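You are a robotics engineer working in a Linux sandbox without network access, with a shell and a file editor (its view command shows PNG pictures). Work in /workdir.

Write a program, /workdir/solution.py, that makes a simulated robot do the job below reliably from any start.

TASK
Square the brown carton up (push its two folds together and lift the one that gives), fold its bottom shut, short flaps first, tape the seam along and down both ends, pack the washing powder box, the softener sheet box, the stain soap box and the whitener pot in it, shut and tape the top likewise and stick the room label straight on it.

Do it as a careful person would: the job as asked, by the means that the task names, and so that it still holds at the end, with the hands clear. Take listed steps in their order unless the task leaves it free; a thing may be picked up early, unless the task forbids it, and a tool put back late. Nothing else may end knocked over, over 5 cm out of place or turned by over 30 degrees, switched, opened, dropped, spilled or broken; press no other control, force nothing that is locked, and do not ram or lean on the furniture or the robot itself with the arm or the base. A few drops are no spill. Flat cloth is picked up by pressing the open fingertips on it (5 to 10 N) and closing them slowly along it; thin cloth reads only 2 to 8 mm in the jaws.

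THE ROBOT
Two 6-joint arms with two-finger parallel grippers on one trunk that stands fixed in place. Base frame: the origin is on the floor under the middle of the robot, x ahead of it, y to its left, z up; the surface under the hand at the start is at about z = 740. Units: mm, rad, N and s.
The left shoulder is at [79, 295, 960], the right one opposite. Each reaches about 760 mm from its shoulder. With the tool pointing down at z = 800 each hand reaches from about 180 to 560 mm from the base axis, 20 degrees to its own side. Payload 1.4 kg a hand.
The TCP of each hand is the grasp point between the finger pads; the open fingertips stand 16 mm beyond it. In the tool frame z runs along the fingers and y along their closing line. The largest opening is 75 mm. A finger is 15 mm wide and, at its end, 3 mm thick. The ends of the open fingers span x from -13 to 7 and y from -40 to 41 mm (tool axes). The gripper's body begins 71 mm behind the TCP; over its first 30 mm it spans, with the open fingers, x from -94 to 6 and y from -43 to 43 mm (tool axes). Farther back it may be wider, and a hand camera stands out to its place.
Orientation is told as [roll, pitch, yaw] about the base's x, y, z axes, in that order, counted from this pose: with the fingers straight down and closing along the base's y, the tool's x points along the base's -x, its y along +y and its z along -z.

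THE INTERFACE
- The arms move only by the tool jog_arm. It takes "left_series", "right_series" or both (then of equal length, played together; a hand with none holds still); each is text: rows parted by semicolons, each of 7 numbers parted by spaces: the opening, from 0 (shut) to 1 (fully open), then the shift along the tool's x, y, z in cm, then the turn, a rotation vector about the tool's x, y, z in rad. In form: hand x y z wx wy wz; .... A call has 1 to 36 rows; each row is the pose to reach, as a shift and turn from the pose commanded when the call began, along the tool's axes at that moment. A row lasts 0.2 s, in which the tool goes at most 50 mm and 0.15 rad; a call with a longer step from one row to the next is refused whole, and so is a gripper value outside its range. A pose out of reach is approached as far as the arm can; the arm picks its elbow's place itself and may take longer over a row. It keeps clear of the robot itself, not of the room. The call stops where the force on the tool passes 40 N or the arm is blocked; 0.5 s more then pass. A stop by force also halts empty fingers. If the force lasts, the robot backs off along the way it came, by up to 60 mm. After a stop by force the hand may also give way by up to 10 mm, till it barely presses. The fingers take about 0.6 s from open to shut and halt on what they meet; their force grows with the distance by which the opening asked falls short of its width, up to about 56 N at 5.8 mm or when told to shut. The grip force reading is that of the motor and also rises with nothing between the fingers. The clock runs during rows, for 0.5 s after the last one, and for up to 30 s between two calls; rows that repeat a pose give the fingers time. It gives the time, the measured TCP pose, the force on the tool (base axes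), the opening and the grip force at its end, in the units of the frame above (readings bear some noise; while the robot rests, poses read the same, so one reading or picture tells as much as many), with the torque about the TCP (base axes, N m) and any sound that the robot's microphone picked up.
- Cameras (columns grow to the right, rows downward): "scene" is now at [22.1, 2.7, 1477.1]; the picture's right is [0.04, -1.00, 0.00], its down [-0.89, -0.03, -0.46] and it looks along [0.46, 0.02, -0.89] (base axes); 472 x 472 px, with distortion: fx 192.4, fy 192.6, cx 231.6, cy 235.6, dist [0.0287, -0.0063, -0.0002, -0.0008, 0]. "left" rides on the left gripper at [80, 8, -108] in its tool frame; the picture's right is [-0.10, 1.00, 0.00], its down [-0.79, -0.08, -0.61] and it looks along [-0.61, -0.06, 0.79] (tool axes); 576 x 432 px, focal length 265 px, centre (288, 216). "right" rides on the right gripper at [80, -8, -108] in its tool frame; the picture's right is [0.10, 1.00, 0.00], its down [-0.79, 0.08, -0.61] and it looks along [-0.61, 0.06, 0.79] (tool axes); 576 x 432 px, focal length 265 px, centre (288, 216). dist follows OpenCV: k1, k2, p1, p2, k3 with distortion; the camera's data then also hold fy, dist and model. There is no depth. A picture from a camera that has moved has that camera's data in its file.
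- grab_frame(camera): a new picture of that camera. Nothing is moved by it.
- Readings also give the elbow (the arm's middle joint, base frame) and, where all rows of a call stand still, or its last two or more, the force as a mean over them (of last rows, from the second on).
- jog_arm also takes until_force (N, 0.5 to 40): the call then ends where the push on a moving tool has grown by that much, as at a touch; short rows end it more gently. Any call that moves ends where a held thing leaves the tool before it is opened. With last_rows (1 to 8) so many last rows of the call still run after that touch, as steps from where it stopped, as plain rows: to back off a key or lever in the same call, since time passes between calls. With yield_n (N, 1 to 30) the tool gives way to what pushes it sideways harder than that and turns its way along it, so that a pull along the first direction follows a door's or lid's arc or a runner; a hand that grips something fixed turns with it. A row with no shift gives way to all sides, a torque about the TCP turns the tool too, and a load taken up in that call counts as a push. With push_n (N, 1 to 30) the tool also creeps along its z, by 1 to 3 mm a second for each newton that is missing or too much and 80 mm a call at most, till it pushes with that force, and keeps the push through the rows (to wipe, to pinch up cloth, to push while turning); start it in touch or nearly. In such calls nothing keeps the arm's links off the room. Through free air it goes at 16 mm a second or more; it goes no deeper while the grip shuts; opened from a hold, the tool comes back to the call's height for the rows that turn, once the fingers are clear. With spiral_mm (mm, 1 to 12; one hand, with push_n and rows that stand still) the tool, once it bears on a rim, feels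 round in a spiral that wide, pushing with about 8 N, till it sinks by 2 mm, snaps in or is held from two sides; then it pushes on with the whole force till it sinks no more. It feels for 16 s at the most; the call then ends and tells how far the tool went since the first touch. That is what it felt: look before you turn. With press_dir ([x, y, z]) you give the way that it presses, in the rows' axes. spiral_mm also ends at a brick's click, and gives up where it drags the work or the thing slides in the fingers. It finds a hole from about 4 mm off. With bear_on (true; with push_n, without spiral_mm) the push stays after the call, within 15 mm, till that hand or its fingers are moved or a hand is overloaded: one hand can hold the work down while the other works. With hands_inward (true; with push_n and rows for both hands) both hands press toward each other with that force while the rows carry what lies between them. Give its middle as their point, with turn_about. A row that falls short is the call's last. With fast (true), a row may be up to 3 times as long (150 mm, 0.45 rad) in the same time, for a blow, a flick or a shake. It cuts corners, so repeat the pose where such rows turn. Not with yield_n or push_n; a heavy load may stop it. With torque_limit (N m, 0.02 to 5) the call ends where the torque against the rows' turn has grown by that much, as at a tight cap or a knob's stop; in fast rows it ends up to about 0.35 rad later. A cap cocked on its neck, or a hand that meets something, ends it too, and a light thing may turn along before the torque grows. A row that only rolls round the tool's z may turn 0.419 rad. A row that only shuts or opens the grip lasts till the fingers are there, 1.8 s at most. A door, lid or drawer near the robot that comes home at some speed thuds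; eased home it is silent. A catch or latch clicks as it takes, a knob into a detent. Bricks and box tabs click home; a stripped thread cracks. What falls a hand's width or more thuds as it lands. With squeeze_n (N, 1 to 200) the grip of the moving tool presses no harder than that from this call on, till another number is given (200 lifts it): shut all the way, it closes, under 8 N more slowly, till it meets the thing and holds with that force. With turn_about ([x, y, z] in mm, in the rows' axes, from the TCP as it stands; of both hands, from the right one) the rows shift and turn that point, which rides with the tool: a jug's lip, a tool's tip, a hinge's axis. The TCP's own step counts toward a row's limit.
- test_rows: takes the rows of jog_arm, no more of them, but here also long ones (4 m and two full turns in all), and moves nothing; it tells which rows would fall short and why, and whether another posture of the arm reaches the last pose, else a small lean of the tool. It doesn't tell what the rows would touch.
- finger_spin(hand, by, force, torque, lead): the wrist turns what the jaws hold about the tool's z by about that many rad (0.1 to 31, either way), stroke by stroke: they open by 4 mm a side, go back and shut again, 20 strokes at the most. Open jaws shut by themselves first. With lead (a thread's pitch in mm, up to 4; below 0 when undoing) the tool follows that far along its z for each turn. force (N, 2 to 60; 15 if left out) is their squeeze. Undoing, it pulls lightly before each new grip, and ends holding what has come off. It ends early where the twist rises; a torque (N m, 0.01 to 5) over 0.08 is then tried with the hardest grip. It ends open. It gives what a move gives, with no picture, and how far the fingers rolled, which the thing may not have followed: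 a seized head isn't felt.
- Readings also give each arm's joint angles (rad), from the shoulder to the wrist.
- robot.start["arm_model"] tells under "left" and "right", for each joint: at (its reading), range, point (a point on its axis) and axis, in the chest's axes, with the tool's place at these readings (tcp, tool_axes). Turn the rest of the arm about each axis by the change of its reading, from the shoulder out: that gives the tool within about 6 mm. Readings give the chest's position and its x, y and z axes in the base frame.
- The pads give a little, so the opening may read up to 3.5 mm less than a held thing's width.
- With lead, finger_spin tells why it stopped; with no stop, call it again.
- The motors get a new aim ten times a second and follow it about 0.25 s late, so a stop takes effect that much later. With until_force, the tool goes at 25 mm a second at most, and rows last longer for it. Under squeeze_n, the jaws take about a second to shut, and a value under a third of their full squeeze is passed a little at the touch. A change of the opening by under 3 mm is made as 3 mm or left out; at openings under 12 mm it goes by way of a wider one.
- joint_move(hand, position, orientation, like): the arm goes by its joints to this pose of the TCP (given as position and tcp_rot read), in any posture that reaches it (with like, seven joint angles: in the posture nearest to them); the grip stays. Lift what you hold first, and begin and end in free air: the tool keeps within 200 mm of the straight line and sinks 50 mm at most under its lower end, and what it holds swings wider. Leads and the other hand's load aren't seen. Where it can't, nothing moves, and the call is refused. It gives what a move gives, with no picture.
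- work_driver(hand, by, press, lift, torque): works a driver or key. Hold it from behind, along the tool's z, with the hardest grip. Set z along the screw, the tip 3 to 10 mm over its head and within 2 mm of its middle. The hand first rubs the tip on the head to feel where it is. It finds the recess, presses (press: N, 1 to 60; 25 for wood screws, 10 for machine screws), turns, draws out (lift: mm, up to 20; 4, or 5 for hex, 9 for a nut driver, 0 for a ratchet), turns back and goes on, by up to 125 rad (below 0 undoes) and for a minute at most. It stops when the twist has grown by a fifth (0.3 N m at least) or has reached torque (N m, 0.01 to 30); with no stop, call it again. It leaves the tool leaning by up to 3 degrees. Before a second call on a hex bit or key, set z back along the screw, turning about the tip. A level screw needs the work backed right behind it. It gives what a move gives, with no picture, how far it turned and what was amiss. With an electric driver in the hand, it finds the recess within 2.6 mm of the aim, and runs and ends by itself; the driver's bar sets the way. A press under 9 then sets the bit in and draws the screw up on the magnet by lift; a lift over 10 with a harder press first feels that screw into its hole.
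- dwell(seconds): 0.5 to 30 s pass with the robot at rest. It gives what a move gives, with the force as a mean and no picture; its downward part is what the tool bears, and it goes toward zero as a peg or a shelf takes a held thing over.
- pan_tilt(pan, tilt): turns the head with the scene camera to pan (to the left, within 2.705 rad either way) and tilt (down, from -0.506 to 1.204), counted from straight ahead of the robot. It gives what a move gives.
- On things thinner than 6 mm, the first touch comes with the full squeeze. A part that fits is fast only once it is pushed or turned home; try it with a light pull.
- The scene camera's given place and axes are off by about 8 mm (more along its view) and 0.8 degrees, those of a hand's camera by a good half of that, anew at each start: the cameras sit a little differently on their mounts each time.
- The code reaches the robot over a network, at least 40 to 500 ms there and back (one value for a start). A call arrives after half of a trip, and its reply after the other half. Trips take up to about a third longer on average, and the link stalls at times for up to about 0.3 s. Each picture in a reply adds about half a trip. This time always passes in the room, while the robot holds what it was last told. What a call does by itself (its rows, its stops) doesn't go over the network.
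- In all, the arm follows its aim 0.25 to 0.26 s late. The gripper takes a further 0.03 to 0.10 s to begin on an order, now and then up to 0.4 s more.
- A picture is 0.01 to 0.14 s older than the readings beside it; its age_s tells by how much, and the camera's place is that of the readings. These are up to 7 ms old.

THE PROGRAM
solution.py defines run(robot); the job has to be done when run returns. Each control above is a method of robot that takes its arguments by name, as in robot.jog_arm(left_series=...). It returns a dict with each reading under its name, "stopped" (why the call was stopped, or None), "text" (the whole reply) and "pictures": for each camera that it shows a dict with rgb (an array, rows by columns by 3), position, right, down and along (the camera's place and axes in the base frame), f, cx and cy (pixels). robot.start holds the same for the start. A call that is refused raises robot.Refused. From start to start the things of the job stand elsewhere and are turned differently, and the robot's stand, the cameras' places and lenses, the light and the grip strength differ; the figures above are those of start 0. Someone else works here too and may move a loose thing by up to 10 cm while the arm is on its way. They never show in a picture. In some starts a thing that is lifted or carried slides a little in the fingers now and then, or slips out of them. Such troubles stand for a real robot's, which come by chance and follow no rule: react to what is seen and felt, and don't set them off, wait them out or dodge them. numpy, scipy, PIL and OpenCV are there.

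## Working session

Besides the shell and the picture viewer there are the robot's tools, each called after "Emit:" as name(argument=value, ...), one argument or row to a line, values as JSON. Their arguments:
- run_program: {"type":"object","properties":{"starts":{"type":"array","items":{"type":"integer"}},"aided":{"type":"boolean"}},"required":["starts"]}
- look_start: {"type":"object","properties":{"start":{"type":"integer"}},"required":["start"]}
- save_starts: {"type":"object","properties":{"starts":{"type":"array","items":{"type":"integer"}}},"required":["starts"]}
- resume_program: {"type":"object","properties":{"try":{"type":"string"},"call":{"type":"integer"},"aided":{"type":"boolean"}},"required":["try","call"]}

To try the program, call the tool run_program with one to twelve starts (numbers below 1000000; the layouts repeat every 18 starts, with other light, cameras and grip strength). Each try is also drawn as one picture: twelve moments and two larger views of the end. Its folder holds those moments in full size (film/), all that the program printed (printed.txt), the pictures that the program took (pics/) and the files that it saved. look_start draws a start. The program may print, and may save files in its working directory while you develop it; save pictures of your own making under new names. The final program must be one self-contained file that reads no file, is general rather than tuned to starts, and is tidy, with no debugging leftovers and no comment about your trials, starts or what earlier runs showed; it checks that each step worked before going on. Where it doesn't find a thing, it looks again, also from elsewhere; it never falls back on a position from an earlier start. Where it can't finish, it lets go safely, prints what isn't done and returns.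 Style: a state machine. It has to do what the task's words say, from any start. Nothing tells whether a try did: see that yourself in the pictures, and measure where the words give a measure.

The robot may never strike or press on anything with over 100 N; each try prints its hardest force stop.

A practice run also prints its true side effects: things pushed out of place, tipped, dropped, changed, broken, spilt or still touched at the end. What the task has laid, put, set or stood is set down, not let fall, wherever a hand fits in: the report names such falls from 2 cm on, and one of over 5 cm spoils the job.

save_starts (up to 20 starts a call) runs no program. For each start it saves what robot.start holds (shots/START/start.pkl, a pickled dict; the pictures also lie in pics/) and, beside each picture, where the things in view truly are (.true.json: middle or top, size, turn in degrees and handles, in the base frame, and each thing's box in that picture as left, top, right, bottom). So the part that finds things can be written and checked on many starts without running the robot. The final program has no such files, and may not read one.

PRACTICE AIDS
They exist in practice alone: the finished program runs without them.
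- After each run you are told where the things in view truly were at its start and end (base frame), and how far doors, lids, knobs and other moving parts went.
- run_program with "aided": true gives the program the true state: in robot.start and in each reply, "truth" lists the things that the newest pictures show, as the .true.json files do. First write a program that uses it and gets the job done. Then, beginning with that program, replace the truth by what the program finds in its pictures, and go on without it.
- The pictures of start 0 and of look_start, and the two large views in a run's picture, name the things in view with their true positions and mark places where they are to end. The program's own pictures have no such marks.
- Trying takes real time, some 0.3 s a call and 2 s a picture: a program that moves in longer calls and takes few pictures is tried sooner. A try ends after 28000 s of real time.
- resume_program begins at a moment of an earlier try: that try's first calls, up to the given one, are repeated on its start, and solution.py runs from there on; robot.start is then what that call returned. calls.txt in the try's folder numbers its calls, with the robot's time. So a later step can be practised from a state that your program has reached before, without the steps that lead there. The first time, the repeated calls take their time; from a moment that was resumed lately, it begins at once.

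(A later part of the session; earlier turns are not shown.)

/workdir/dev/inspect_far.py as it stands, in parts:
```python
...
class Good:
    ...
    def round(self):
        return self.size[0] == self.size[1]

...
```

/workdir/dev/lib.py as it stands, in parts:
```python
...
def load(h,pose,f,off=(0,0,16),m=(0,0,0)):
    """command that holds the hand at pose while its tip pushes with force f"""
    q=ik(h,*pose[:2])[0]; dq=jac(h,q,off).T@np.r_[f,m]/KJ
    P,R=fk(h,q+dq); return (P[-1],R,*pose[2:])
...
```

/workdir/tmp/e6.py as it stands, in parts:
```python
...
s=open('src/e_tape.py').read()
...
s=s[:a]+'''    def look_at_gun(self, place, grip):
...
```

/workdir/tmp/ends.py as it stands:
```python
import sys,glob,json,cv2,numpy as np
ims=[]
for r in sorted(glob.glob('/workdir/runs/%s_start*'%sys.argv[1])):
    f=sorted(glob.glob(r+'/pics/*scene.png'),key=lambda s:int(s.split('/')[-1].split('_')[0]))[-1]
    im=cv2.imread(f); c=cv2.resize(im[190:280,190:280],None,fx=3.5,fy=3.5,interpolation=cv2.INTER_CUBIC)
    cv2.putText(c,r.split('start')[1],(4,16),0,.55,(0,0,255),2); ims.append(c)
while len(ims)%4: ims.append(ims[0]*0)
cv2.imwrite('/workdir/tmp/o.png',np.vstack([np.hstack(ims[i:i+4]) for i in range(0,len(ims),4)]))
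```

Emit:
run_program(
  starts=[160,161,162,163,164,165,166,167,168,169,170,171],
)

```text
start 160: the program ran to its end; ended at 1217 s after 687 calls; force stops 0; side effects: none; picture: runs/164_start160/film.png
truly, at the start (base frame, mm): brown carton middle [456.0, -47.0, 742.0], turned -105.0 degrees; washing powder box middle [554.0, 195.0, 760.0], turned 40.0 degrees; brown carton inside top [415.0, -36.0, 818.0], turned -105.0 degrees; softener sheet box middle [499.0, 261.0, 757.0], turned 40.0 degrees; stain soap box middle [408.0, 303.0, 757.0], turned 40.0 degrees; whitener pot middle [474.0, 358.0, 764.0], turned 40.0 degrees; room label middle [721.0, -442.0, 815.0], turned -113.0 degrees; brown carton front bottom flap middle [373.0, -25.0, 742.0], turned to 0.0 degrees (shut 90.0, open 0.0); brown carton back bottom flap middle [333.0, -169.0, 751.0], turned to 0.0 degrees (shut 90.0, open 0.0); brown carton left bottom flap middle [385.0, 8.0, 748.0], turned to 0.0 degrees (shut 90.0, open 0.0); brown carton back wall middle [417.0, -192.0, 751.0], turned to 178.0 degrees (shut 90.0, open 0.0); brown carton left wall middle [465.0, -13.0, 748.0], turned to 2.0 degrees (shut 90.0, open 0.0); brown carton front top flap middle [539.0, -70.0, 742.0], turned to 0.0 degrees (shut 90.0, open 0.0); brown carton back top flap middle [500.0, -214.0, 751.0], turned to 0.0 degrees (shut 90.0, open 0.0); brown carton left top flap middle [545.0, -35.0, 748.0], turned to 0.0 degrees (shut 90.0, open 0.0); goods tray middle [497.0, 263.0, 746.0], turned 40.0 degrees
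truly, at the end (base frame, mm): brown carton middle [411.0, 41.0, 790.0], turned -17.0 degrees; washing powder box middle [383.0, 9.0, 762.0], turned -18.0 degrees; softener sheet box middle [368.0, -60.0, 759.0], turned -16.0 degrees; stain soap box middle [366.0, -57.0, 785.0], turned 74.0 degrees; whitener pot middle [386.0, 7.0, 798.0], turned 34.0 degrees; room label middle [403.0, -6.0, 840.0], turned -107.0 degrees; red tape gun middle [473.0, -423.0, 769.0], turned 11.0 degrees; goods tray middle [497.0, 265.0, 746.0], turned 39.0 degrees; brown carton back wall middle [372.0, -107.0, 790.0], turned to 92.0 degrees (shut 90.0, open 0.0)
truly, parts that move: brown carton front bottom flap turns from 90 (shut) to 0 (open) degrees: 0 at the start, -13.8 to 90.5 on the way, 90 at the end; brown carton back bottom flap turns from 90 (shut) to 0 (open) degrees: 0 at the start, -0.7 to 90.4 on the way, 90 at the end; brown carton left bottom flap turns from 90 (shut) to 0 (open) degrees: 0 at the start, -18.2 to 158 on the way, 89.7 at the end; brown carton back wall turns from 90 (shut) to 0 (open) degrees: 178 at the start, 45 to 178 on the way, 92 at the end; brown carton left wall turns from 90 (shut) to 0 (open) degrees: 2 at the start, 2 to 135 on the way, 88 at the end; brown carton front top flap turns from 90 (shut) to 0 (open) degrees: 0 at the start, -1.9 to 90.4 on the way, 90.3 at the end; brown carton back top flap turns from 90 (shut) to 0 (open) degrees: 0 at the start, 0 to 90.3 on the way, 90.2 at the end; brown carton left top flap turns from 90 (shut) to 0 (open) degrees: 0 at the start, -98.5 to 100.1 on the way, 90 at the end
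The job is done.

start 161: the program ran to its end; ended at 1344 s after 733 calls; force stops 0; side effects: none; picture: runs/164_start161/film.png
truly, at the start (base frame, mm): brown carton middle [430.0, -36.0, 742.0], turned -93.0 degrees; washing powder box middle [553.0, 327.0, 760.0], turned 108.0 degrees; brown carton inside top [388.0, -34.0, 818.0], turned -93.0 degrees; softener sheet box middle [472.0, 300.0, 757.0], turned 108.0 degrees; stain soap box middle [399.0, 230.0, 757.0], turned 108.0 degrees; whitener pot middle [372.0, 312.0, 764.0], turned 108.0 degrees; room label middle [691.0, -385.0, 815.0], turned -106.0 degrees; brown carton back bottom flap middle [337.0, -182.0, 751.0], turned to 0.0 degrees (shut 90.0, open 0.0); brown carton front bottom flap middle [344.0, -32.0, 742.0], turned to 0.0 degrees (shut 90.0, open 0.0); brown carton left bottom flap middle [349.0, 3.0, 748.0], turned to 0.0 degrees (shut 90.0, open 0.0); brown carton back wall middle [423.0, -186.0, 751.0], turned to 178.0 degrees (shut 90.0, open 0.0); brown carton left wall middle [432.0, -1.0, 748.0], turned to 2.0 degrees (shut 90.0, open 0.0); goods tray middle [469.0, 299.0, 746.0], turned 108.0 degrees; brown carton back top flap middle [509.0, -190.0, 751.0], turned to 0.0 degrees (shut 90.0, open 0.0); brown carton front top flap middle [516.0, -40.0, 742.0], turned to 0.0 degrees (shut 90.0, open 0.0); brown carton left top flap middle [514.0, -5.0, 748.0], turned to 0.0 degrees (shut 90.0, open 0.0)
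truly, at the end (base frame, mm): brown carton middle [439.0, 18.0, 790.0], turned -17.0 degrees; washing powder box middle [417.0, -19.0, 763.0], turned 163.0 degrees; softener sheet box middle [397.0, -91.0, 759.0], turned 166.0 degrees; stain soap box middle [394.0, -90.0, 785.0], turned 77.0 degrees; whitener pot middle [408.0, -22.0, 799.0], turned 108.0 degrees; room label middle [433.0, -35.0, 840.0], turned -110.0 degrees; goods tray middle [469.0, 299.0, 746.0], turned 108.0 degrees; red tape gun middle [460.0, -424.0, 769.0], turned 2.0 degrees
truly, parts that move: brown carton back bottom flap turns from 90 (shut) to 0 (open) degrees: 0 at the start, -4 to 90.5 on the way, 90 at the end; brown carton front bottom flap turns from 90 (shut) to 0 (open) degrees: 0 at the start, -13.3 to 90.4 on the way, 90 at the end; brown carton left bottom flap turns from 90 (shut) to 0 (open) degrees: 0 at the start, -18.8 to 151.6 on the way, 89.7 at the end; brown carton back wall turns from 90 (shut) to 0 (open) degrees: 178 at the start, 45 to 178 on the way, 92.6 at the end; brown carton left wall turns from 90 (shut) to 0 (open) degrees: 2 at the start, 2 to 135 on the way, 87.4 at the end; brown carton back top flap turns from 90 (shut) to 0 (open) degrees: 0 at the start, -0.5 to 90.4 on the way, 90.2 at the end; brown carton front top flap turns from 90 (shut) to 0 (open) degrees: 0 at the start, -2.1 to 90.3 on the way, 90.2 at the end; brown carton left top flap turns from 90 (shut) to 0 (open) degrees: 0 at the start, -103.4 to 100.4 on the way, 89.9 at the end
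pick_good: a finger came down on the washing powder box
take_gun: the gun slipped out of the hand
take_gun: the gun sits badly in the hand
The job is done.

start 162: the program ran to its end; ended at 1235 s after 678 calls; force stops 0; side effects: none; picture: runs/164_start162/film.png
truly, at the start (base frame, mm): brown carton middle [308.0, -19.0, 742.0], turned -90.0 degrees; washing powder box middle [401.0, 391.0, 760.0], turned 145.0 degrees; brown carton inside top [266.0, -19.0, 818.0], turned -90.0 degrees; softener sheet box middle [352.0, 321.0, 757.0], turned 145.0 degrees; stain soap box middle [335.0, 222.0, 757.0], turned 145.0 degrees; whitener pot middle [264.0, 271.0, 764.0], turned 145.0 degrees; room label middle [550.0, -365.0, 815.0], turned -108.0 degrees; brown carton front bottom flap middle [222.0, -18.0, 742.0], turned to 0.0 degrees (shut 90.0, open 0.0); brown carton left bottom flap middle [226.0, 17.0, 748.0], turned to 0.0 degrees (shut 90.0, open 0.0); brown carton left wall middle [308.0, 16.0, 748.0], turned to 2.0 degrees (shut 90.0, open 0.0); goods tray middle [350.0, 319.0, 746.0], turned 145.0 degrees; brown carton back bottom flap middle [221.0, -168.0, 751.0], turned to 0.0 degrees (shut 90.0, open 0.0); brown carton back wall middle [307.0, -169.0, 751.0], turned to 178.0 degrees (shut 90.0, open 0.0); brown carton left top flap middle [391.0, 16.0, 748.0], turned to 0.0 degrees (shut 90.0, open 0.0); brown carton front top flap middle [395.0, -19.0, 742.0], turned to 0.0 degrees (shut 90.0, open 0.0); brown carton back top flap middle [394.0, -169.0, 751.0], turned to 0.0 degrees (shut 90.0, open 0.0)
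truly, at the end (base frame, mm): brown carton middle [424.0, 48.0, 790.0], turned -14.0 degrees; washing powder box middle [400.0, 15.0, 762.0], turned 166.0 degrees; softener sheet box middle [387.0, -56.0, 759.0], turned 168.0 degrees; stain soap box middle [390.0, -56.0, 785.0], turned 78.0 degrees; whitener pot middle [403.0, 9.0, 798.0], turned -171.0 degrees; room label middle [412.0, -1.0, 840.0], turned -105.0 degrees; red tape gun middle [319.0, -382.0, 769.0], turned -25.0 degrees; goods tray middle [350.0, 319.0, 746.0], turned 145.0 degrees; label feeder middle [575.0, -373.0, 777.0], turned -108.0 degrees
truly, parts that move: brown carton front bottom flap turns from 90 (shut) to 0 (open) degrees: 0 at the start, -12.5 to 90.6 on the way, 90 at the end; brown carton left bottom flap turns from 90 (shut) to 0 (open) degrees: 0 at the start, -18.9 to 156.8 on the way, 89.7 at the end; brown carton left wall turns from 90 (shut) to 0 (open) degrees: 2 at the start, 2 to 135 on the way, 88.9 at the end; brown carton back bottom flap turns from 90 (shut) to 0 (open) degrees: 0 at the start, -1.4 to 90.6 on the way, 90 at the end; brown carton back wall turns from 90 (shut) to 0 (open) degrees: 178 at the start, 45 to 178 on the way, 91.1 at the end; brown carton left top flap turns from 90 (shut) to 0 (open) degrees: 0 at the start, -98.9 to 100.1 on the way, 90 at the end; brown carton front top flap turns from 90 (shut) to 0 (open) degrees: 0 at the start, -2 to 90.4 on the way, 90.3 at the end; brown carton back top flap turns from 90 (shut) to 0 (open) degrees: 0 at the start, 0 to 90.4 on the way, 90.3 at the end
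The job is done.

start 163: the program ran to its end; ended at 1777 s after 1082 calls; force stops 0; side effects: none; picture: runs/164_start163/film.png
truly, at the start (base frame, mm): washing powder box middle [496.0, 240.0, 760.0], turned -41.0 degrees; brown carton inside top [380.0, -67.0, 818.0], turned -83.0 degrees; softener sheet box middle [551.0, 305.0, 757.0], turned -41.0 degrees; stain soap box middle [577.0, 402.0, 757.0], turned -41.0 degrees; whitener pot middle [643.0, 346.0, 764.0], turned -41.0 degrees; room label middle [680.0, -435.0, 815.0], turned -94.0 degrees; brown carton front bottom flap middle [337.0, -72.0, 742.0], turned to 0.0 degrees (shut 90.0, open 0.0); brown carton left bottom flap middle [336.0, -37.0, 748.0], turned to 0.0 degrees (shut 90.0, open 0.0); brown carton back bottom flap middle [355.0, -221.0, 751.0], turned to 0.0 degrees (shut 90.0, open 0.0); brown carton left wall middle [418.0, -27.0, 748.0], turned to 2.0 degrees (shut 90.0, open 0.0); brown carton back wall middle [441.0, -210.0, 751.0], turned to 178.0 degrees (shut 90.0, open 0.0); brown carton left top flap middle [499.0, -16.0, 748.0], turned to 0.0 degrees (shut 90.0, open 0.0); brown carton front top flap middle [508.0, -50.0, 742.0], turned to 0.0 degrees (shut 90.0, open 0.0); brown carton back top flap middle [527.0, -199.0, 751.0], turned to 0.0 degrees (shut 90.0, open 0.0); goods tray middle [553.0, 307.0, 746.0], turned -41.0 degrees; red tape gun middle [457.0, -474.0, 769.0], turned 4.0 degrees
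truly, at the end (base frame, mm): brown carton middle [406.0, 44.0, 790.0], turned -15.0 degrees; washing powder box middle [380.0, 10.0, 762.0], turned -14.0 degrees; softener sheet box middle [365.0, -55.0, 759.0], turned -16.0 degrees; stain soap box middle [365.0, -52.0, 785.0], turned -107.0 degrees; whitener pot middle [380.0, 12.0, 798.0], turned -45.0 degrees; room label middle [393.0, -4.0, 840.0], turned -105.0 degrees; red tape gun middle [455.0, -474.0, 769.0], turned 4.0 degrees; brown carton back wall middle [372.0, -106.0, 790.0], turned to 92.0 degrees (shut 90.0, open 0.0)
truly, parts that move: brown carton front bottom flap turns from 90 (shut) to 0 (open) degrees: 0 at the start, -16.1 to 90.4 on the way, 90 at the end; brown carton left bottom flap turns from 90 (shut) to 0 (open) degrees: 0 at the start, -19.4 to 147.4 on the way, 89.7 at the end; brown carton back bottom flap turns from 90 (shut) to 0 (open) degrees: 0 at the start, -1.9 to 90.4 on the way, 90 at the end; brown carton left wall turns from 90 (shut) to 0 (open) degrees: 2 at the start, 2 to 135 on the way, 88 at the end; brown carton back wall turns from 90 (shut) to 0 (open) degrees: 178 at the start, 45 to 178 on the way, 92 at the end; brown carton left top flap turns from 90 (shut) to 0 (open) degrees: 0 at the start, -96.8 to 100.1 on the way, 90 at the end; brown carton front top flap turns from 90 (shut) to 0 (open) degrees: 0 at the start, -1.6 to 90.4 on the way, 90.3 at the end; brown carton back top flap turns from 90 (shut) to 0 (open) degrees: 0 at the start, 0 to 90.3 on the way, 90.2 at the end
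tape_near_end: the tape does not run from end to end in one piece
tape_near_end: the tape does not run from end to end in one piece
tape_near_end: the tape does not run from end to end in one piece
The job is done.

start 164: the program ran to its end; ended at 1334 s after 734 calls; force stops 0; side effects: none; picture: runs/164_start164/film.png
truly, at the start (base frame, mm): brown carton middle [336.0, -58.0, 742.0], turned -65.0 degrees; washing powder box middle [423.0, 281.0, 760.0], turned 121.0 degrees; brown carton inside top [298.0, -75.0, 818.0], turned -65.0 degrees; softener sheet box middle [350.0, 237.0, 757.0], turned 121.0 degrees; stain soap box middle [294.0, 154.0, 757.0], turned 121.0 degrees; whitener pot middle [250.0, 227.0, 764.0], turned 121.0 degrees; room label middle [631.0, -426.0, 815.0], turned -95.0 degrees; goods tray middle [347.0, 236.0, 746.0], turned 121.0 degrees; brown carton left bottom flap middle [247.0, -60.0, 748.0], turned to 0.0 degrees (shut 90.0, open 0.0); brown carton front bottom flap middle [258.0, -94.0, 742.0], turned to 0.0 degrees (shut 90.0, open 0.0); brown carton left wall middle [321.0, -26.0, 748.0], turned to 2.0 degrees (shut 90.0, open 0.0); brown carton left top flap middle [396.0, 9.0, 748.0], turned to 0.0 degrees (shut 90.0, open 0.0); brown carton back bottom flap middle [321.0, -230.0, 751.0], turned to 0.0 degrees (shut 90.0, open 0.0); brown carton back wall middle [399.0, -194.0, 751.0], turned to 178.0 degrees (shut 90.0, open 0.0); brown carton front top flap middle [414.0, -22.0, 742.0], turned to 0.0 degrees (shut 90.0, open 0.0); brown carton back top flap middle [477.0, -158.0, 751.0], turned to 0.0 degrees (shut 90.0, open 0.0)
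truly, at the end (base frame, mm): brown carton middle [407.0, 35.0, 790.0], turned -16.0 degrees; washing powder box middle [382.0, 0.0, 762.0], turned 166.0 degrees; softener sheet box middle [363.0, -68.0, 759.0], turned 164.0 degrees; stain soap box middle [368.0, -67.0, 785.0], turned 76.0 degrees; whitener pot middle [381.0, 0.0, 798.0], turned 176.0 degrees; room label middle [401.0, -14.0, 840.0], turned -107.0 degrees; red tape gun middle [369.0, -471.0, 769.0], turned 15.0 degrees; goods tray middle [347.0, 236.0, 746.0], turned 121.0 degrees; brown carton back wall middle [370.0, -114.0, 790.0], turned to 92.6 degrees (shut 90.0, open 0.0)
truly, parts that move: brown carton left bottom flap turns from 90 (shut) to 0 (open) degrees: 0 at the start, -19.1 to 155.4 on the way, 89.7 at the end; brown carton front bottom flap turns from 90 (shut) to 0 (open) degrees: 0 at the start, -18.8 to 90.4 on the way, 90 at the end; brown carton left wall turns from 90 (shut) to 0 (open) degrees: 2 at the start, 2 to 135 on the way, 87.4 at the end; brown carton left top flap turns from 90 (shut) to 0 (open) degrees: 0 at the start, -101.2 to 100.3 on the way, 90 at the end; brown carton back bottom flap turns from 90 (shut) to 0 (open) degrees: 0 at the start, -2.1 to 90.4 on the way, 90 at the end; brown carton back wall turns from 90 (shut) to 0 (open) degrees: 178 at the start, 45 to 178 on the way, 92.6 at the end; brown carton front top flap turns from 90 (shut) to 0 (open) degrees: 0 at the start, -1.9 to 90.4 on the way, 90.3 at the end; brown carton back top flap turns from 90 (shut) to 0 (open) degrees: 0 at the start, 0 to 90.4 on the way, 90.2 at the end
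The job is done.

start 165: the program ran to its end; ended at 1274 s after 708 calls; force stops 0; side effects: none; picture: runs/164_start165/film.png
truly, at the start (base frame, mm): brown carton middle [377.0, -31.0, 742.0], turned -86.0 degrees; washing powder box middle [410.0, 239.0, 760.0], turned 102.0 degrees; brown carton inside top [335.0, -33.0, 818.0], turned -86.0 degrees; softener sheet box middle [327.0, 221.0, 757.0], turned 102.0 degrees; stain soap box middle [247.0, 159.0, 757.0], turned 102.0 degrees; whitener pot middle [229.0, 243.0, 764.0], turned 102.0 degrees; room label middle [620.0, -360.0, 815.0], turned -88.0 degrees; brown carton back bottom flap middle [300.0, -186.0, 751.0], turned to 0.0 degrees (shut 90.0, open 0.0); brown carton back wall middle [386.0, -180.0, 751.0], turned to 178.0 degrees (shut 90.0, open 0.0); brown carton front bottom flap middle [291.0, -36.0, 742.0], turned to 0.0 degrees (shut 90.0, open 0.0); goods tray middle [324.0, 220.0, 746.0], turned 102.0 degrees; brown carton left bottom flap middle [293.0, -1.0, 748.0], turned to 0.0 degrees (shut 90.0, open 0.0); brown carton left wall middle [375.0, 4.0, 748.0], turned to 2.0 degrees (shut 90.0, open 0.0); brown carton back top flap middle [473.0, -175.0, 751.0], turned to 0.0 degrees (shut 90.0, open 0.0); brown carton front top flap middle [463.0, -25.0, 742.0], turned to 0.0 degrees (shut 90.0, open 0.0); brown carton left top flap middle [457.0, 9.0, 748.0], turned to 0.0 degrees (shut 90.0, open 0.0)
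truly, at the end (base frame, mm): brown carton middle [432.0, 59.0, 790.0], turned -19.0 degrees; washing powder box middle [407.0, 24.0, 763.0], turned 161.0 degrees; softener sheet box middle [387.0, -42.0, 759.0], turned 161.0 degrees; stain soap box middle [395.0, -41.0, 784.0], turned 72.0 degrees; whitener pot middle [409.0, 24.0, 799.0], turned 173.0 degrees; room label middle [422.0, 14.0, 840.0], turned -110.0 degrees; red tape gun middle [393.0, -367.0, 769.0], turned -11.0 degrees; goods tray middle [324.0, 220.0, 746.0], turned 102.0 degrees
truly, parts that move: brown carton back bottom flap turns from 90 (shut) to 0 (open) degrees: 0 at the start, -1.8 to 90.4 on the way, 90 at the end; brown carton back wall turns from 90 (shut) to 0 (open) degrees: 178 at the start, 45 to 178 on the way, 91.4 at the end; brown carton front bottom flap turns from 90 (shut) to 0 (open) degrees: 0 at the start, -13.8 to 90.5 on the way, 90 at the end; brown carton left bottom flap turns from 90 (shut) to 0 (open) degrees: 0 at the start, -18.6 to 157.8 on the way, 89.7 at the end; brown carton left wall turns from 90 (shut) to 0 (open) degrees: 2 at the start, 2 to 135 on the way, 88.6 at the end; brown carton back top flap turns from 90 (shut) to 0 (open) degrees: 0 at the start, 0 to 90.4 on the way, 90.2 at the end; brown carton front top flap turns from 90 (shut) to 0 (open) degrees: 0 at the start, -0.9 to 90.4 on the way, 90.3 at the end; brown carton left top flap turns from 90 (shut) to 0 (open) degrees: 0 at the start, -98.9 to 119.8 on the way, 90 at the end
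pick_good: the left hand cannot reach [232. 225. 876.]
pick_good: the left hand cannot reach [210. 233. 894.]
The job is done.

start 166: the program ran to its end; ended at 1499 s after 721 calls; force stops 0; side effects: none; picture: runs/164_start166/film.png
truly, at the start (base frame, mm): brown carton middle [338.0, -48.0, 742.0], turned -110.0 degrees; washing powder box middle [328.0, 229.0, 760.0], turned 9.0 degrees; brown carton inside top [299.0, -34.0, 818.0], turned -110.0 degrees; softener sheet box middle [315.0, 313.0, 757.0], turned 9.0 degrees; stain soap box middle [259.0, 397.0, 757.0], turned 9.0 degrees; whitener pot middle [344.0, 410.0, 764.0], turned 9.0 degrees; room label middle [580.0, -457.0, 815.0], turned -79.0 degrees; brown carton left wall middle [350.0, -15.0, 748.0], turned to 2.0 degrees (shut 90.0, open 0.0); goods tray middle [315.0, 316.0, 746.0], turned 9.0 degrees; brown carton back wall middle [287.0, -189.0, 751.0], turned to 178.0 degrees (shut 90.0, open 0.0); brown carton front bottom flap middle [257.0, -19.0, 742.0], turned to 0.0 degrees (shut 90.0, open 0.0); brown carton left bottom flap middle [273.0, 13.0, 748.0], turned to 0.0 degrees (shut 90.0, open 0.0); brown carton front top flap middle [419.0, -78.0, 742.0], turned to 0.0 degrees (shut 90.0, open 0.0); brown carton left top flap middle [428.0, -43.0, 748.0], turned to 0.0 degrees (shut 90.0, open 0.0); brown carton back bottom flap middle [206.0, -160.0, 751.0], turned to 0.0 degrees (shut 90.0, open 0.0); brown carton back top flap middle [368.0, -219.0, 751.0], turned to 0.0 degrees (shut 90.0, open 0.0)
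truly, at the end (base frame, mm): brown carton middle [406.0, 61.0, 790.0], turned -19.0 degrees; washing powder box middle [385.0, 25.0, 763.0], turned -18.0 degrees; brown carton inside top [381.0, -12.0, 748.0], turned -19.0 degrees; softener sheet box middle [365.0, -41.0, 760.0], turned -18.0 degrees; stain soap box middle [365.0, -41.0, 786.0], turned 71.0 degrees; whitener pot middle [384.0, 25.0, 799.0], turned 1.0 degrees; room label middle [396.0, 13.0, 840.0], turned -111.0 degrees; red tape gun middle [347.0, -452.0, 769.0], turned -10.0 degrees; goods tray middle [315.0, 316.0, 746.0], turned 9.0 degrees; label feeder middle [606.0, -452.0, 777.0], turned -79.0 degrees
truly, parts that move: brown carton left wall turns from 90 (shut) to 0 (open) degrees: 2 at the start, 2 to 135 on the way, 89.7 at the end; brown carton back wall turns from 90 (shut) to 0 (open) degrees: 178 at the start, 45 to 178 on the way, 90.3 at the end; brown carton front bottom flap turns from 90 (shut) to 0 (open) degrees: 0 at the start, -12.8 to 90.8 on the way, 90 at the end; brown carton left bottom flap turns from 90 (shut) to 0 (open) degrees: 0 at the start, -19.3 to 160.1 on the way, 89.7 at the end; brown carton front top flap turns from 90 (shut) to 0 (open) degrees: 0 at the start, -3.1 to 90.4 on the way, 90.3 at the end; brown carton left top flap turns from 90 (shut) to 0 (open) degrees: 0 at the start, -101.3 to 120.8 on the way, 90 at the end; brown carton back bottom flap turns from 90 (shut) to 0 (open) degrees: 0 at the start, -1.6 to 90.8 on the way, 90 at the end; brown carton back top flap turns from 90 (shut) to 0 (open) degrees: 0 at the start, 0 to 90.4 on the way, 90.2 at the end
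The job is done.

start 167: the program ran to its end; ended at 1409 s after 698 calls; force stops 0; side effects: none; picture: runs/164_start167/film.png
truly, at the start (base frame, mm): brown carton middle [438.0, 42.0, 742.0], turned -90.0 degrees; washing powder box middle [526.0, 293.0, 760.0], turned -87.0 degrees; brown carton inside top [396.0, 42.0, 818.0], turned -90.0 degrees; softener sheet box middle [611.0, 298.0, 757.0], turned -87.0 degrees; stain soap box middle [699.0, 347.0, 757.0], turned -87.0 degrees; whitener pot middle [704.0, 261.0, 764.0], turned -87.0 degrees; room label middle [691.0, -411.0, 815.0], turned -71.0 degrees; brown carton back bottom flap middle [350.0, -107.0, 751.0], turned to 0.0 degrees (shut 90.0, open 0.0); brown carton front bottom flap middle [352.0, 43.0, 742.0], turned to 0.0 degrees (shut 90.0, open 0.0); brown carton left bottom flap middle [356.0, 78.0, 748.0], turned to 0.0 degrees (shut 90.0, open 0.0); brown carton back wall middle [437.0, -108.0, 751.0], turned to 178.0 degrees (shut 90.0, open 0.0); brown carton left wall middle [438.0, 77.0, 748.0], turned to 2.0 degrees (shut 90.0, open 0.0); brown carton back top flap middle [523.0, -109.0, 751.0], turned to 0.0 degrees (shut 90.0, open 0.0); goods tray middle [614.0, 298.0, 746.0], turned -87.0 degrees; brown carton left top flap middle [521.0, 76.0, 748.0], turned to 0.0 degrees (shut 90.0, open 0.0); brown carton front top flap middle [524.0, 41.0, 742.0], turned to 0.0 degrees (shut 90.0, open 0.0)
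truly, at the end (base frame, mm): brown carton middle [426.0, 57.0, 790.0], turned -13.0 degrees; washing powder box middle [404.0, 21.0, 762.0], turned -12.0 degrees; softener sheet box middle [390.0, -48.0, 759.0], turned -12.0 degrees; stain soap box middle [383.0, -44.0, 785.0], turned -107.0 degrees; whitener pot middle [392.0, 18.0, 799.0], turned -78.0 degrees; room label middle [422.0, 14.0, 840.0], turned -104.0 degrees; red tape gun middle [455.0, -424.0, 769.0], turned 20.0 degrees
truly, parts that move: brown carton back bottom flap turns from 90 (shut) to 0 (open) degrees: 0 at the start, -2 to 90.4 on the way, 90 at the end; brown carton front bottom flap turns from 90 (shut) to 0 (open) degrees: 0 at the start, -13.7 to 90.4 on the way, 90 at the end; brown carton left bottom flap turns from 90 (shut) to 0 (open) degrees: 0 at the start, -18.6 to 154.7 on the way, 89.7 at the end; brown carton back wall turns from 90 (shut) to 0 (open) degrees: 178 at the start, 45 to 178 on the way, 92.6 at the end; brown carton left wall turns from 90 (shut) to 0 (open) degrees: 2 at the start, 2 to 135 on the way, 87.4 at the end; brown carton back top flap turns from 90 (shut) to 0 (open) degrees: 0 at the start, -0.1 to 90.3 on the way, 90.2 at the end; brown carton left top flap turns from 90 (shut) to 0 (open) degrees: 0 at the start, -101.7 to 100.3 on the way, 90 at the end; brown carton front top flap turns from 90 (shut) to 0 (open) degrees: 0 at the start, -1.6 to 90.3 on the way, 90.3 at the end
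take_gun: the gun slipped out of the hand
The job is done.

start 168: the program ran to its end; ended at 1707 s after 879 calls; force stops 0; side effects: none; picture: runs/164_start168/film.png
truly, at the start (base frame, mm): brown carton middle [427.0, 5.0, 742.0], turned -79.0 degrees; washing powder box middle [561.0, 439.0, 760.0], turned 159.0 degrees; brown carton inside top [386.0, -3.0, 818.0], turned -79.0 degrees; softener sheet box middle [530.0, 360.0, 757.0], turned 159.0 degrees; stain soap box middle [537.0, 259.0, 757.0], turned 159.0 degrees; whitener pot middle [457.0, 290.0, 764.0], turned 159.0 degrees; room label middle [658.0, -393.0, 815.0], turned -113.0 degrees; brown carton left bottom flap middle [340.0, 23.0, 748.0], turned to 0.0 degrees (shut 90.0, open 0.0); brown carton front bottom flap middle [343.0, -12.0, 742.0], turned to 0.0 degrees (shut 90.0, open 0.0); brown carton back bottom flap middle [373.0, -159.0, 751.0], turned to 0.0 degrees (shut 90.0, open 0.0); brown carton left wall middle [420.0, 40.0, 748.0], turned to 2.0 degrees (shut 90.0, open 0.0); brown carton back wall middle [457.0, -142.0, 751.0], turned to 178.0 degrees (shut 90.0, open 0.0); brown carton left top flap middle [501.0, 56.0, 748.0], turned to 0.0 degrees (shut 90.0, open 0.0); brown carton front top flap middle [512.0, 23.0, 742.0], turned to 0.0 degrees (shut 90.0, open 0.0); brown carton back top flap middle [542.0, -124.0, 751.0], turned to 0.0 degrees (shut 90.0, open 0.0); red tape gun middle [399.0, -333.0, 769.0], turned 8.0 degrees
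truly, at the end (base frame, mm): brown carton middle [428.0, 39.0, 790.0], turned -20.0 degrees; washing powder box middle [403.0, 4.0, 763.0], turned 158.0 degrees; brown carton inside top [403.0, -33.0, 748.0], turned -20.0 degrees; softener sheet box middle [382.0, -61.0, 760.0], turned 159.0 degrees; stain soap box middle [381.0, -59.0, 786.0], turned 69.0 degrees; whitener pot middle [400.0, 6.0, 799.0], turned 167.0 degrees; room label middle [416.0, -8.0, 840.0], turned -111.0 degrees; red tape gun middle [396.0, -331.0, 769.0], turned 7.0 degrees; goods tray middle [529.0, 357.0, 746.0], turned 159.0 degrees
truly, parts that move: brown carton left bottom flap turns from 90 (shut) to 0 (open) degrees: 0 at the start, -19.4 to 149.8 on the way, 89.7 at the end; brown carton front bottom flap turns from 90 (shut) to 0 (open) degrees: 0 at the start, -15.3 to 90.6 on the way, 90 at the end; brown carton back bottom flap turns from 90 (shut) to 0 (open) degrees: 0 at the start, -3.8 to 90.6 on the way, 90 at the end; brown carton left wall turns from 90 (shut) to 0 (open) degrees: 2 at the start, 2 to 135 on the way, 90.1 at the end; brown carton back wall turns from 90 (shut) to 0 (open) degrees: 178 at the start, 45 to 178 on the way, 89.9 at the end; brown carton left top flap turns from 90 (shut) to 0 (open) degrees: 0 at the start, -99.5 to 100.3 on the way, 90 at the end; brown carton front top flap turns from 90 (shut) to 0 (open) degrees: 0 at the start, -5 to 90.4 on the way, 90.3 at the end; brown carton back top flap turns from 90 (shut) to 0 (open) degrees: 0 at the start, 0 to 90.3 on the way, 90.2 at the end
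take_gun: the gun sits badly in the hand
tape_near_end: the tape does not run from end to end in one piece
take_gun: the gun sits badly in the hand
take_gun: the gun sits badly in the hand
pick_good: the whitener pot is not in the hand
take_gun: the gun sits badly in the hand
take_gun: the gun sits badly in the hand
The job is done.

start 169: the program ran to its end; ended at 1348 s after 667 calls; force stops 0; side effects: none; picture: runs/164_start169/film.png
truly, at the start (base frame, mm): washing powder box middle [344.0, 316.0, 760.0], turned -125.0 degrees; brown carton inside top [369.0, -69.0, 818.0], turned -76.0 degrees; softener sheet box middle [413.0, 267.0, 757.0], turned -125.0 degrees; stain soap box middle [512.0, 249.0, 757.0], turned -125.0 degrees; whitener pot middle [463.0, 179.0, 764.0], turned -125.0 degrees; room label middle [641.0, -505.0, 815.0], turned -79.0 degrees; brown carton front bottom flap middle [326.0, -79.0, 742.0], turned to 0.0 degrees (shut 90.0, open 0.0); brown carton left bottom flap middle [322.0, -44.0, 748.0], turned to 0.0 degrees (shut 90.0, open 0.0); brown carton back bottom flap middle [362.0, -225.0, 751.0], turned to 0.0 degrees (shut 90.0, open 0.0); brown carton left wall middle [402.0, -25.0, 748.0], turned to 2.0 degrees (shut 90.0, open 0.0); brown carton back wall middle [446.0, -204.0, 751.0], turned to 178.0 degrees (shut 90.0, open 0.0); brown carton left top flap middle [482.0, -5.0, 748.0], turned to 0.0 degrees (shut 90.0, open 0.0); brown carton front top flap middle [494.0, -38.0, 742.0], turned to 0.0 degrees (shut 90.0, open 0.0); brown carton back top flap middle [530.0, -184.0, 751.0], turned to 0.0 degrees (shut 90.0, open 0.0); goods tray middle [416.0, 265.0, 746.0], turned -125.0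 degrees; red tape gun middle [415.0, -407.0, 769.0], turned -6.0 degrees
truly, at the end (base frame, mm): brown carton middle [436.0, 53.0, 790.0], turned -20.0 degrees; washing powder box middle [412.0, 17.0, 763.0], turned 161.0 degrees; brown carton inside top [409.0, -19.0, 748.0], turned -20.0 degrees; softener sheet box middle [392.0, -50.0, 760.0], turned 160.0 degrees; stain soap box middle [387.0, -45.0, 786.0], turned -111.0 degrees; whitener pot middle [407.0, 19.0, 799.0], turned -134.0 degrees; room label middle [431.0, 6.0, 840.0], turned -112.0 degrees; red tape gun middle [413.0, -401.0, 769.0], turned -4.0 degrees; goods tray middle [416.0, 265.0, 746.0], turned -125.0 degrees
truly, parts that move: brown carton front bottom flap turns from 90 (shut) to 0 (open) degrees: 0 at the start, -14.5 to 90.5 on the way, 90 at the end; brown carton left bottom flap turns from 90 (shut) to 0 (open) degrees: 0 at the start, -18.5 to 156.5 on the way, 89.7 at the end; brown carton back bottom flap turns from 90 (shut) to 0 (open) degrees: 0 at the start, -2 to 90.5 on the way, 90 at the end; brown carton left wall turns from 90 (shut) to 0 (open) degrees: 2 at the start, 2 to 135 on the way, 88.3 at the end; brown carton back wall turns from 90 (shut) to 0 (open) degrees: 178 at the start, 45 to 178 on the way, 91.7 at the end; brown carton left top flap turns from 90 (shut) to 0 (open) degrees: 0 at the start, -100.8 to 100.2 on the way, 90 at the end; brown carton front top flap turns from 90 (shut) to 0 (open) degrees: 0 at the start, -3 to 90.4 on the way, 90.3 at the end; brown carton back top flap turns from 90 (shut) to 0 (open) degrees: 0 at the start, 0 to 90.4 on the way, 90.2 at the end
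The job is done.

start 170: the program ran to its end; ended at 1256 s after 691 calls; force stops 0; side effects: none; picture: runs/164_start170/film.png
truly, at the start (base frame, mm): brown carton middle [295.0, 4.0, 742.0], turned -113.0 degrees; washing powder box middle [421.0, 340.0, 760.0], turned 116.0 degrees; brown carton inside top [256.0, 20.0, 818.0], turned -113.0 degrees; softener sheet box middle [344.0, 303.0, 757.0], turned 116.0 degrees; stain soap box middle [281.0, 224.0, 757.0], turned 116.0 degrees; whitener pot middle [244.0, 301.0, 764.0], turned 116.0 degrees; room label middle [549.0, -405.0, 815.0], turned -91.0 degrees; brown carton left wall middle [309.0, 36.0, 748.0], turned to 2.0 degrees (shut 90.0, open 0.0); brown carton left bottom flap middle [233.0, 68.0, 748.0], turned to 0.0 degrees (shut 90.0, open 0.0); brown carton front bottom flap middle [216.0, 37.0, 742.0], turned to 0.0 degrees (shut 90.0, open 0.0); brown carton back wall middle [236.0, -134.0, 751.0], turned to 178.0 degrees (shut 90.0, open 0.0); brown carton left top flap middle [385.0, 4.0, 748.0], turned to 0.0 degrees (shut 90.0, open 0.0); brown carton front top flap middle [375.0, -30.0, 742.0], turned to 0.0 degrees (shut 90.0, open 0.0); brown carton back bottom flap middle [157.0, -100.0, 751.0], turned to 0.0 degrees (shut 90.0, open 0.0); goods tray middle [341.0, 301.0, 746.0], turned 116.0 degrees; brown carton back top flap middle [316.0, -168.0, 751.0], turned to 0.0 degrees (shut 90.0, open 0.0)
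truly, at the end (base frame, mm): brown carton middle [396.0, 39.0, 790.0], turned -16.0 degrees; washing powder box middle [373.0, 2.0, 762.0], turned 166.0 degrees; softener sheet box middle [354.0, -67.0, 759.0], turned 168.0 degrees; stain soap box middle [361.0, -68.0, 785.0], turned 82.0 degrees; whitener pot middle [377.0, 1.0, 798.0], turned -165.0 degrees; room label middle [391.0, -10.0, 840.0], turned -108.0 degrees; red tape gun middle [323.0, -404.0, 769.0], turned 1.0 degrees; goods tray middle [341.0, 301.0, 746.0], turned 116.0 degrees; label feeder middle [575.0, -405.0, 777.0], turned -91.0 degrees
truly, parts that move: brown carton left wall turns from 90 (shut) to 0 (open) degrees: 2 at the start, 2 to 135 on the way, 87.6 at the end; brown carton left bottom flap turns from 90 (shut) to 0 (open) degrees: 0 at the start, -19.1 to 157.1 on the way, 89.7 at the end; brown carton front bottom flap turns from 90 (shut) to 0 (open) degrees: 0 at the start, -12.1 to 90.5 on the way, 90 at the end; brown carton back wall turns from 90 (shut) to 0 (open) degrees: 178 at the start, 45 to 178 on the way, 92.4 at the end; brown carton left top flap turns from 90 (shut) to 0 (open) degrees: 0 at the start, -98.5 to 115.7 on the way, 90 at the end; brown carton front top flap turns from 90 (shut) to 0 (open) degrees: 0 at the start, -2 to 90.3 on the way, 90.3 at the end; brown carton back bottom flap turns from 90 (shut) to 0 (open) degrees: 0 at the start, -2 to 90.5 on the way, 90 at the end; brown carton back top flap turns from 90 (shut) to 0 (open) degrees: 0 at the start, 0 to 90.3 on the way, 90.3 at the end
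The job is done.

start 171: the program ran to its end; ended at 1432 s after 667 calls; force stops 0; side effects: none; picture: runs/164_start171/film.png
truly, at the start (base frame, mm): brown carton middle [299.0, 5.0, 742.0], turned -90.0 degrees; washing powder box middle [227.0, 293.0, 760.0], turned -71.0 degrees; brown carton inside top [257.0, 5.0, 818.0], turned -90.0 degrees; softener sheet box middle [307.0, 320.0, 757.0], turned -71.0 degrees; stain soap box middle [379.0, 390.0, 757.0], turned -71.0 degrees; whitener pot middle [407.0, 309.0, 764.0], turned -71.0 degrees; room label middle [519.0, -370.0, 815.0], turned -90.0 degrees; brown carton front bottom flap middle [213.0, 5.0, 742.0], turned to 0.0 degrees (shut 90.0, open 0.0); brown carton left wall middle [299.0, 40.0, 748.0], turned to 2.0 degrees (shut 90.0, open 0.0); brown carton left bottom flap middle [217.0, 40.0, 748.0], turned to 0.0 degrees (shut 90.0, open 0.0); brown carton back wall middle [299.0, -145.0, 751.0], turned to 178.0 degrees (shut 90.0, open 0.0); brown carton back bottom flap middle [213.0, -145.0, 751.0], turned to 0.0 degrees (shut 90.0, open 0.0); brown carton front top flap middle [386.0, 5.0, 742.0], turned to 0.0 degrees (shut 90.0, open 0.0); brown carton left top flap middle [382.0, 40.0, 748.0], turned to 0.0 degrees (shut 90.0, open 0.0); brown carton back top flap middle [386.0, -145.0, 751.0], turned to 0.0 degrees (shut 90.0, open 0.0); goods tray middle [310.0, 321.0, 746.0], turned -71.0 degrees
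truly, at the end (base frame, mm): brown carton middle [404.0, 3.0, 790.0], turned -15.0 degrees; washing powder box middle [377.0, -32.0, 762.0], turned -12.0 degrees; softener sheet box middle [363.0, -101.0, 759.0], turned -13.0 degrees; stain soap box middle [364.0, -99.0, 785.0], turned -102.0 degrees; whitener pot middle [375.0, -34.0, 798.0], turned -71.0 degrees; room label middle [395.0, -40.0, 840.0], turned -105.0 degrees; red tape gun middle [330.0, -387.0, 769.0], turned -9.0 degrees; goods tray middle [310.0, 321.0, 746.0], turned -71.0 degrees; label feeder middle [545.0, -370.0, 777.0], turned -90.0 degrees; brown carton back wall middle [371.0, -147.0, 790.0], turned to 92.1 degrees (shut 90.0, open 0.0); brown carton back top flap middle [380.0, -110.0, 838.0], turned to 90.2 degrees (shut 90.0, open 0.0)
truly, parts that move: brown carton front bottom flap turns from 90 (shut) to 0 (open) degrees: 0 at the start, -13.1 to 90.4 on the way, 90 at the end; brown carton left wall turns from 90 (shut) to 0 (open) degrees: 2 at the start, 2 to 135 on the way, 87.9 at the end; brown carton left bottom flap turns from 90 (shut) to 0 (open) degrees: 0 at the start, -18.4 to 147.2 on the way, 89.7 at the end; brown carton back wall turns from 90 (shut) to 0 (open) degrees: 178 at the start, 45 to 178 on the way, 92.1 at the end; brown carton back bottom flap turns from 90 (shut) to 0 (open) degrees: 0 at the start, -1.2 to 90.4 on the way, 90 at the end; brown carton front top flap turns from 90 (shut) to 0 (open) degrees: 0 at the start, -2.9 to 90.3 on the way, 90.3 at the end; brown carton left top flap turns from 90 (shut) to 0 (open) degrees: 0 at the start, -98.3 to 100.2 on the way, 89.9 at the end; brown carton back top flap turns from 90 (shut) to 0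 (open) degrees: 0 at the start, -0.1 to 90.4 on the way, 90.2 at the end
The job is done.
```

```bash
cd /workdir && python tmp/ends.py 164 && cp tmp/o.png tmp/o1.png && python tmp/tapes.py 164
```

```text
(no output)
```

View /workdir/tmp/o1.png

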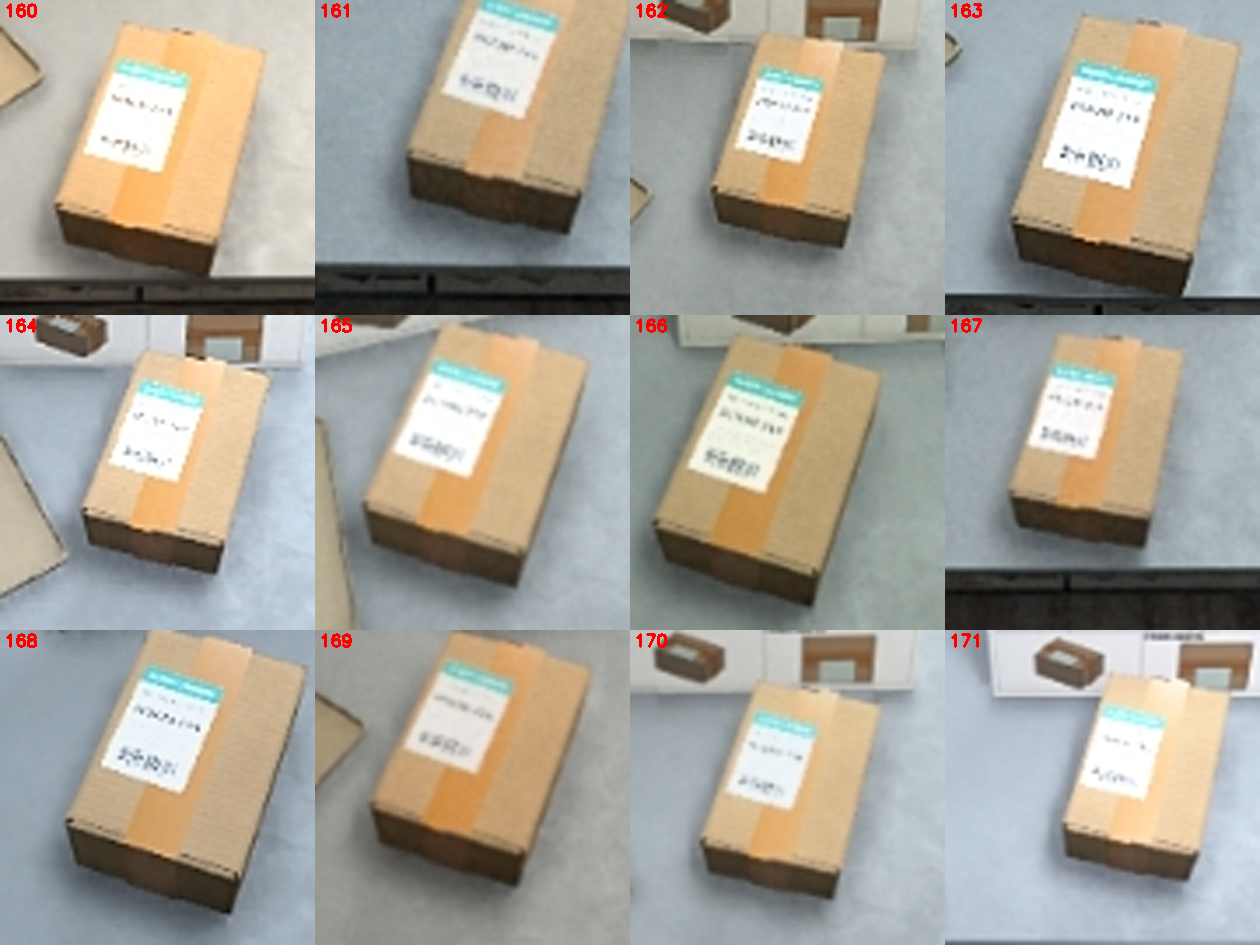

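View /workdir/tmp/o.png

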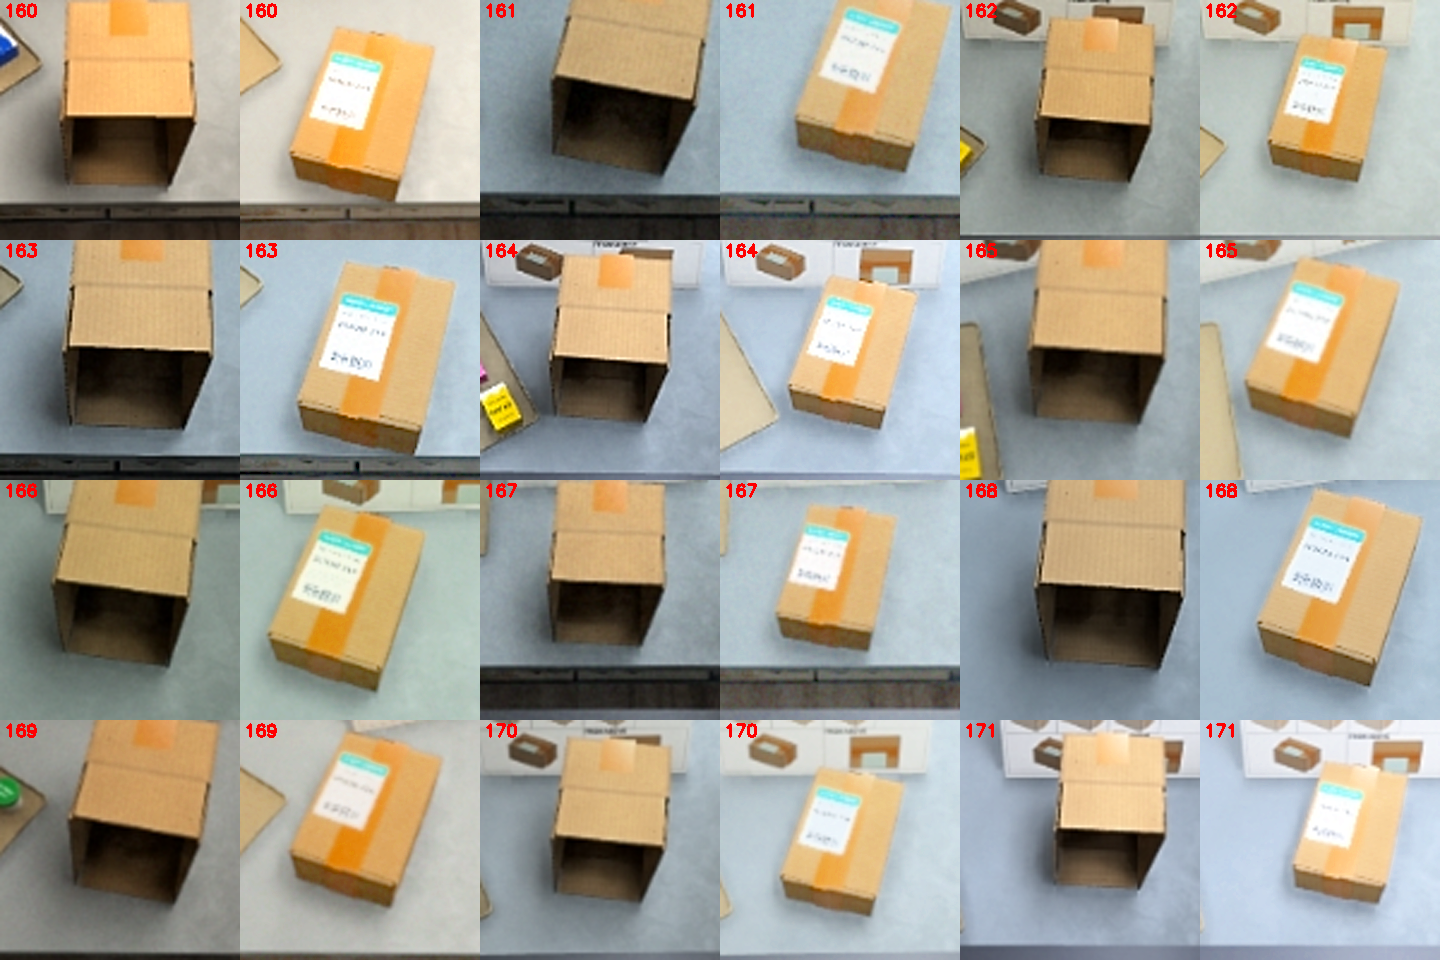

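```bash
cd /workdir && cat > tmp/s7.py <<'E'
import glob,cv2,numpy as np,json
def pics(r): return sorted(glob.glob(r+'/pics/*.png'),key=lambda s:int(s.split('/')[-1].split('_')[0]))
P=pics('runs/164_start161'); print([p.split('/')[-1][:-4] for p in P if 270<int(p.split('/')[-1].split('_')[0])<345])
Q=pics('runs/164_start168'); print([(p.split('/')[-1][:-10],np.round(json.load(open(p[:-4]+'.json'))['position']).astype(int).tolist()) for p in Q if 'right' in p and int(p.split('/')[-1].split('_')[0])>190])
E
python tmp/s7.py
```

```text
['295_scene', '333_scene']
[('254', [392, -442, 964]), ('260', [395, -438, 885]), ('270', [392, -438, 963]), ('276', [394, -438, 885]), ('281', [464, -181, 1138]), ('373', [393, -442, 963]), ('379', [396, -441, 886]), ('388', [395, -441, 963]), ('394', [395, -440, 886]), ('403', [392, -440, 965]), ('409', [394, -439, 885]), ('413', [474, -175, 1128]), ('741', [396, -435, 962]), ('747', [398, -436, 885]), ('756', [394, -435, 964]), ('762', [399, -435, 886]), ('771', [394, -436, 962]), ('777', [398, -435, 885]), ('781', [425, -168, 1060]), ('856', [311, -554, 970]), ('871', [457, -395, 953]), ('879', [474, -403, 954])]
```

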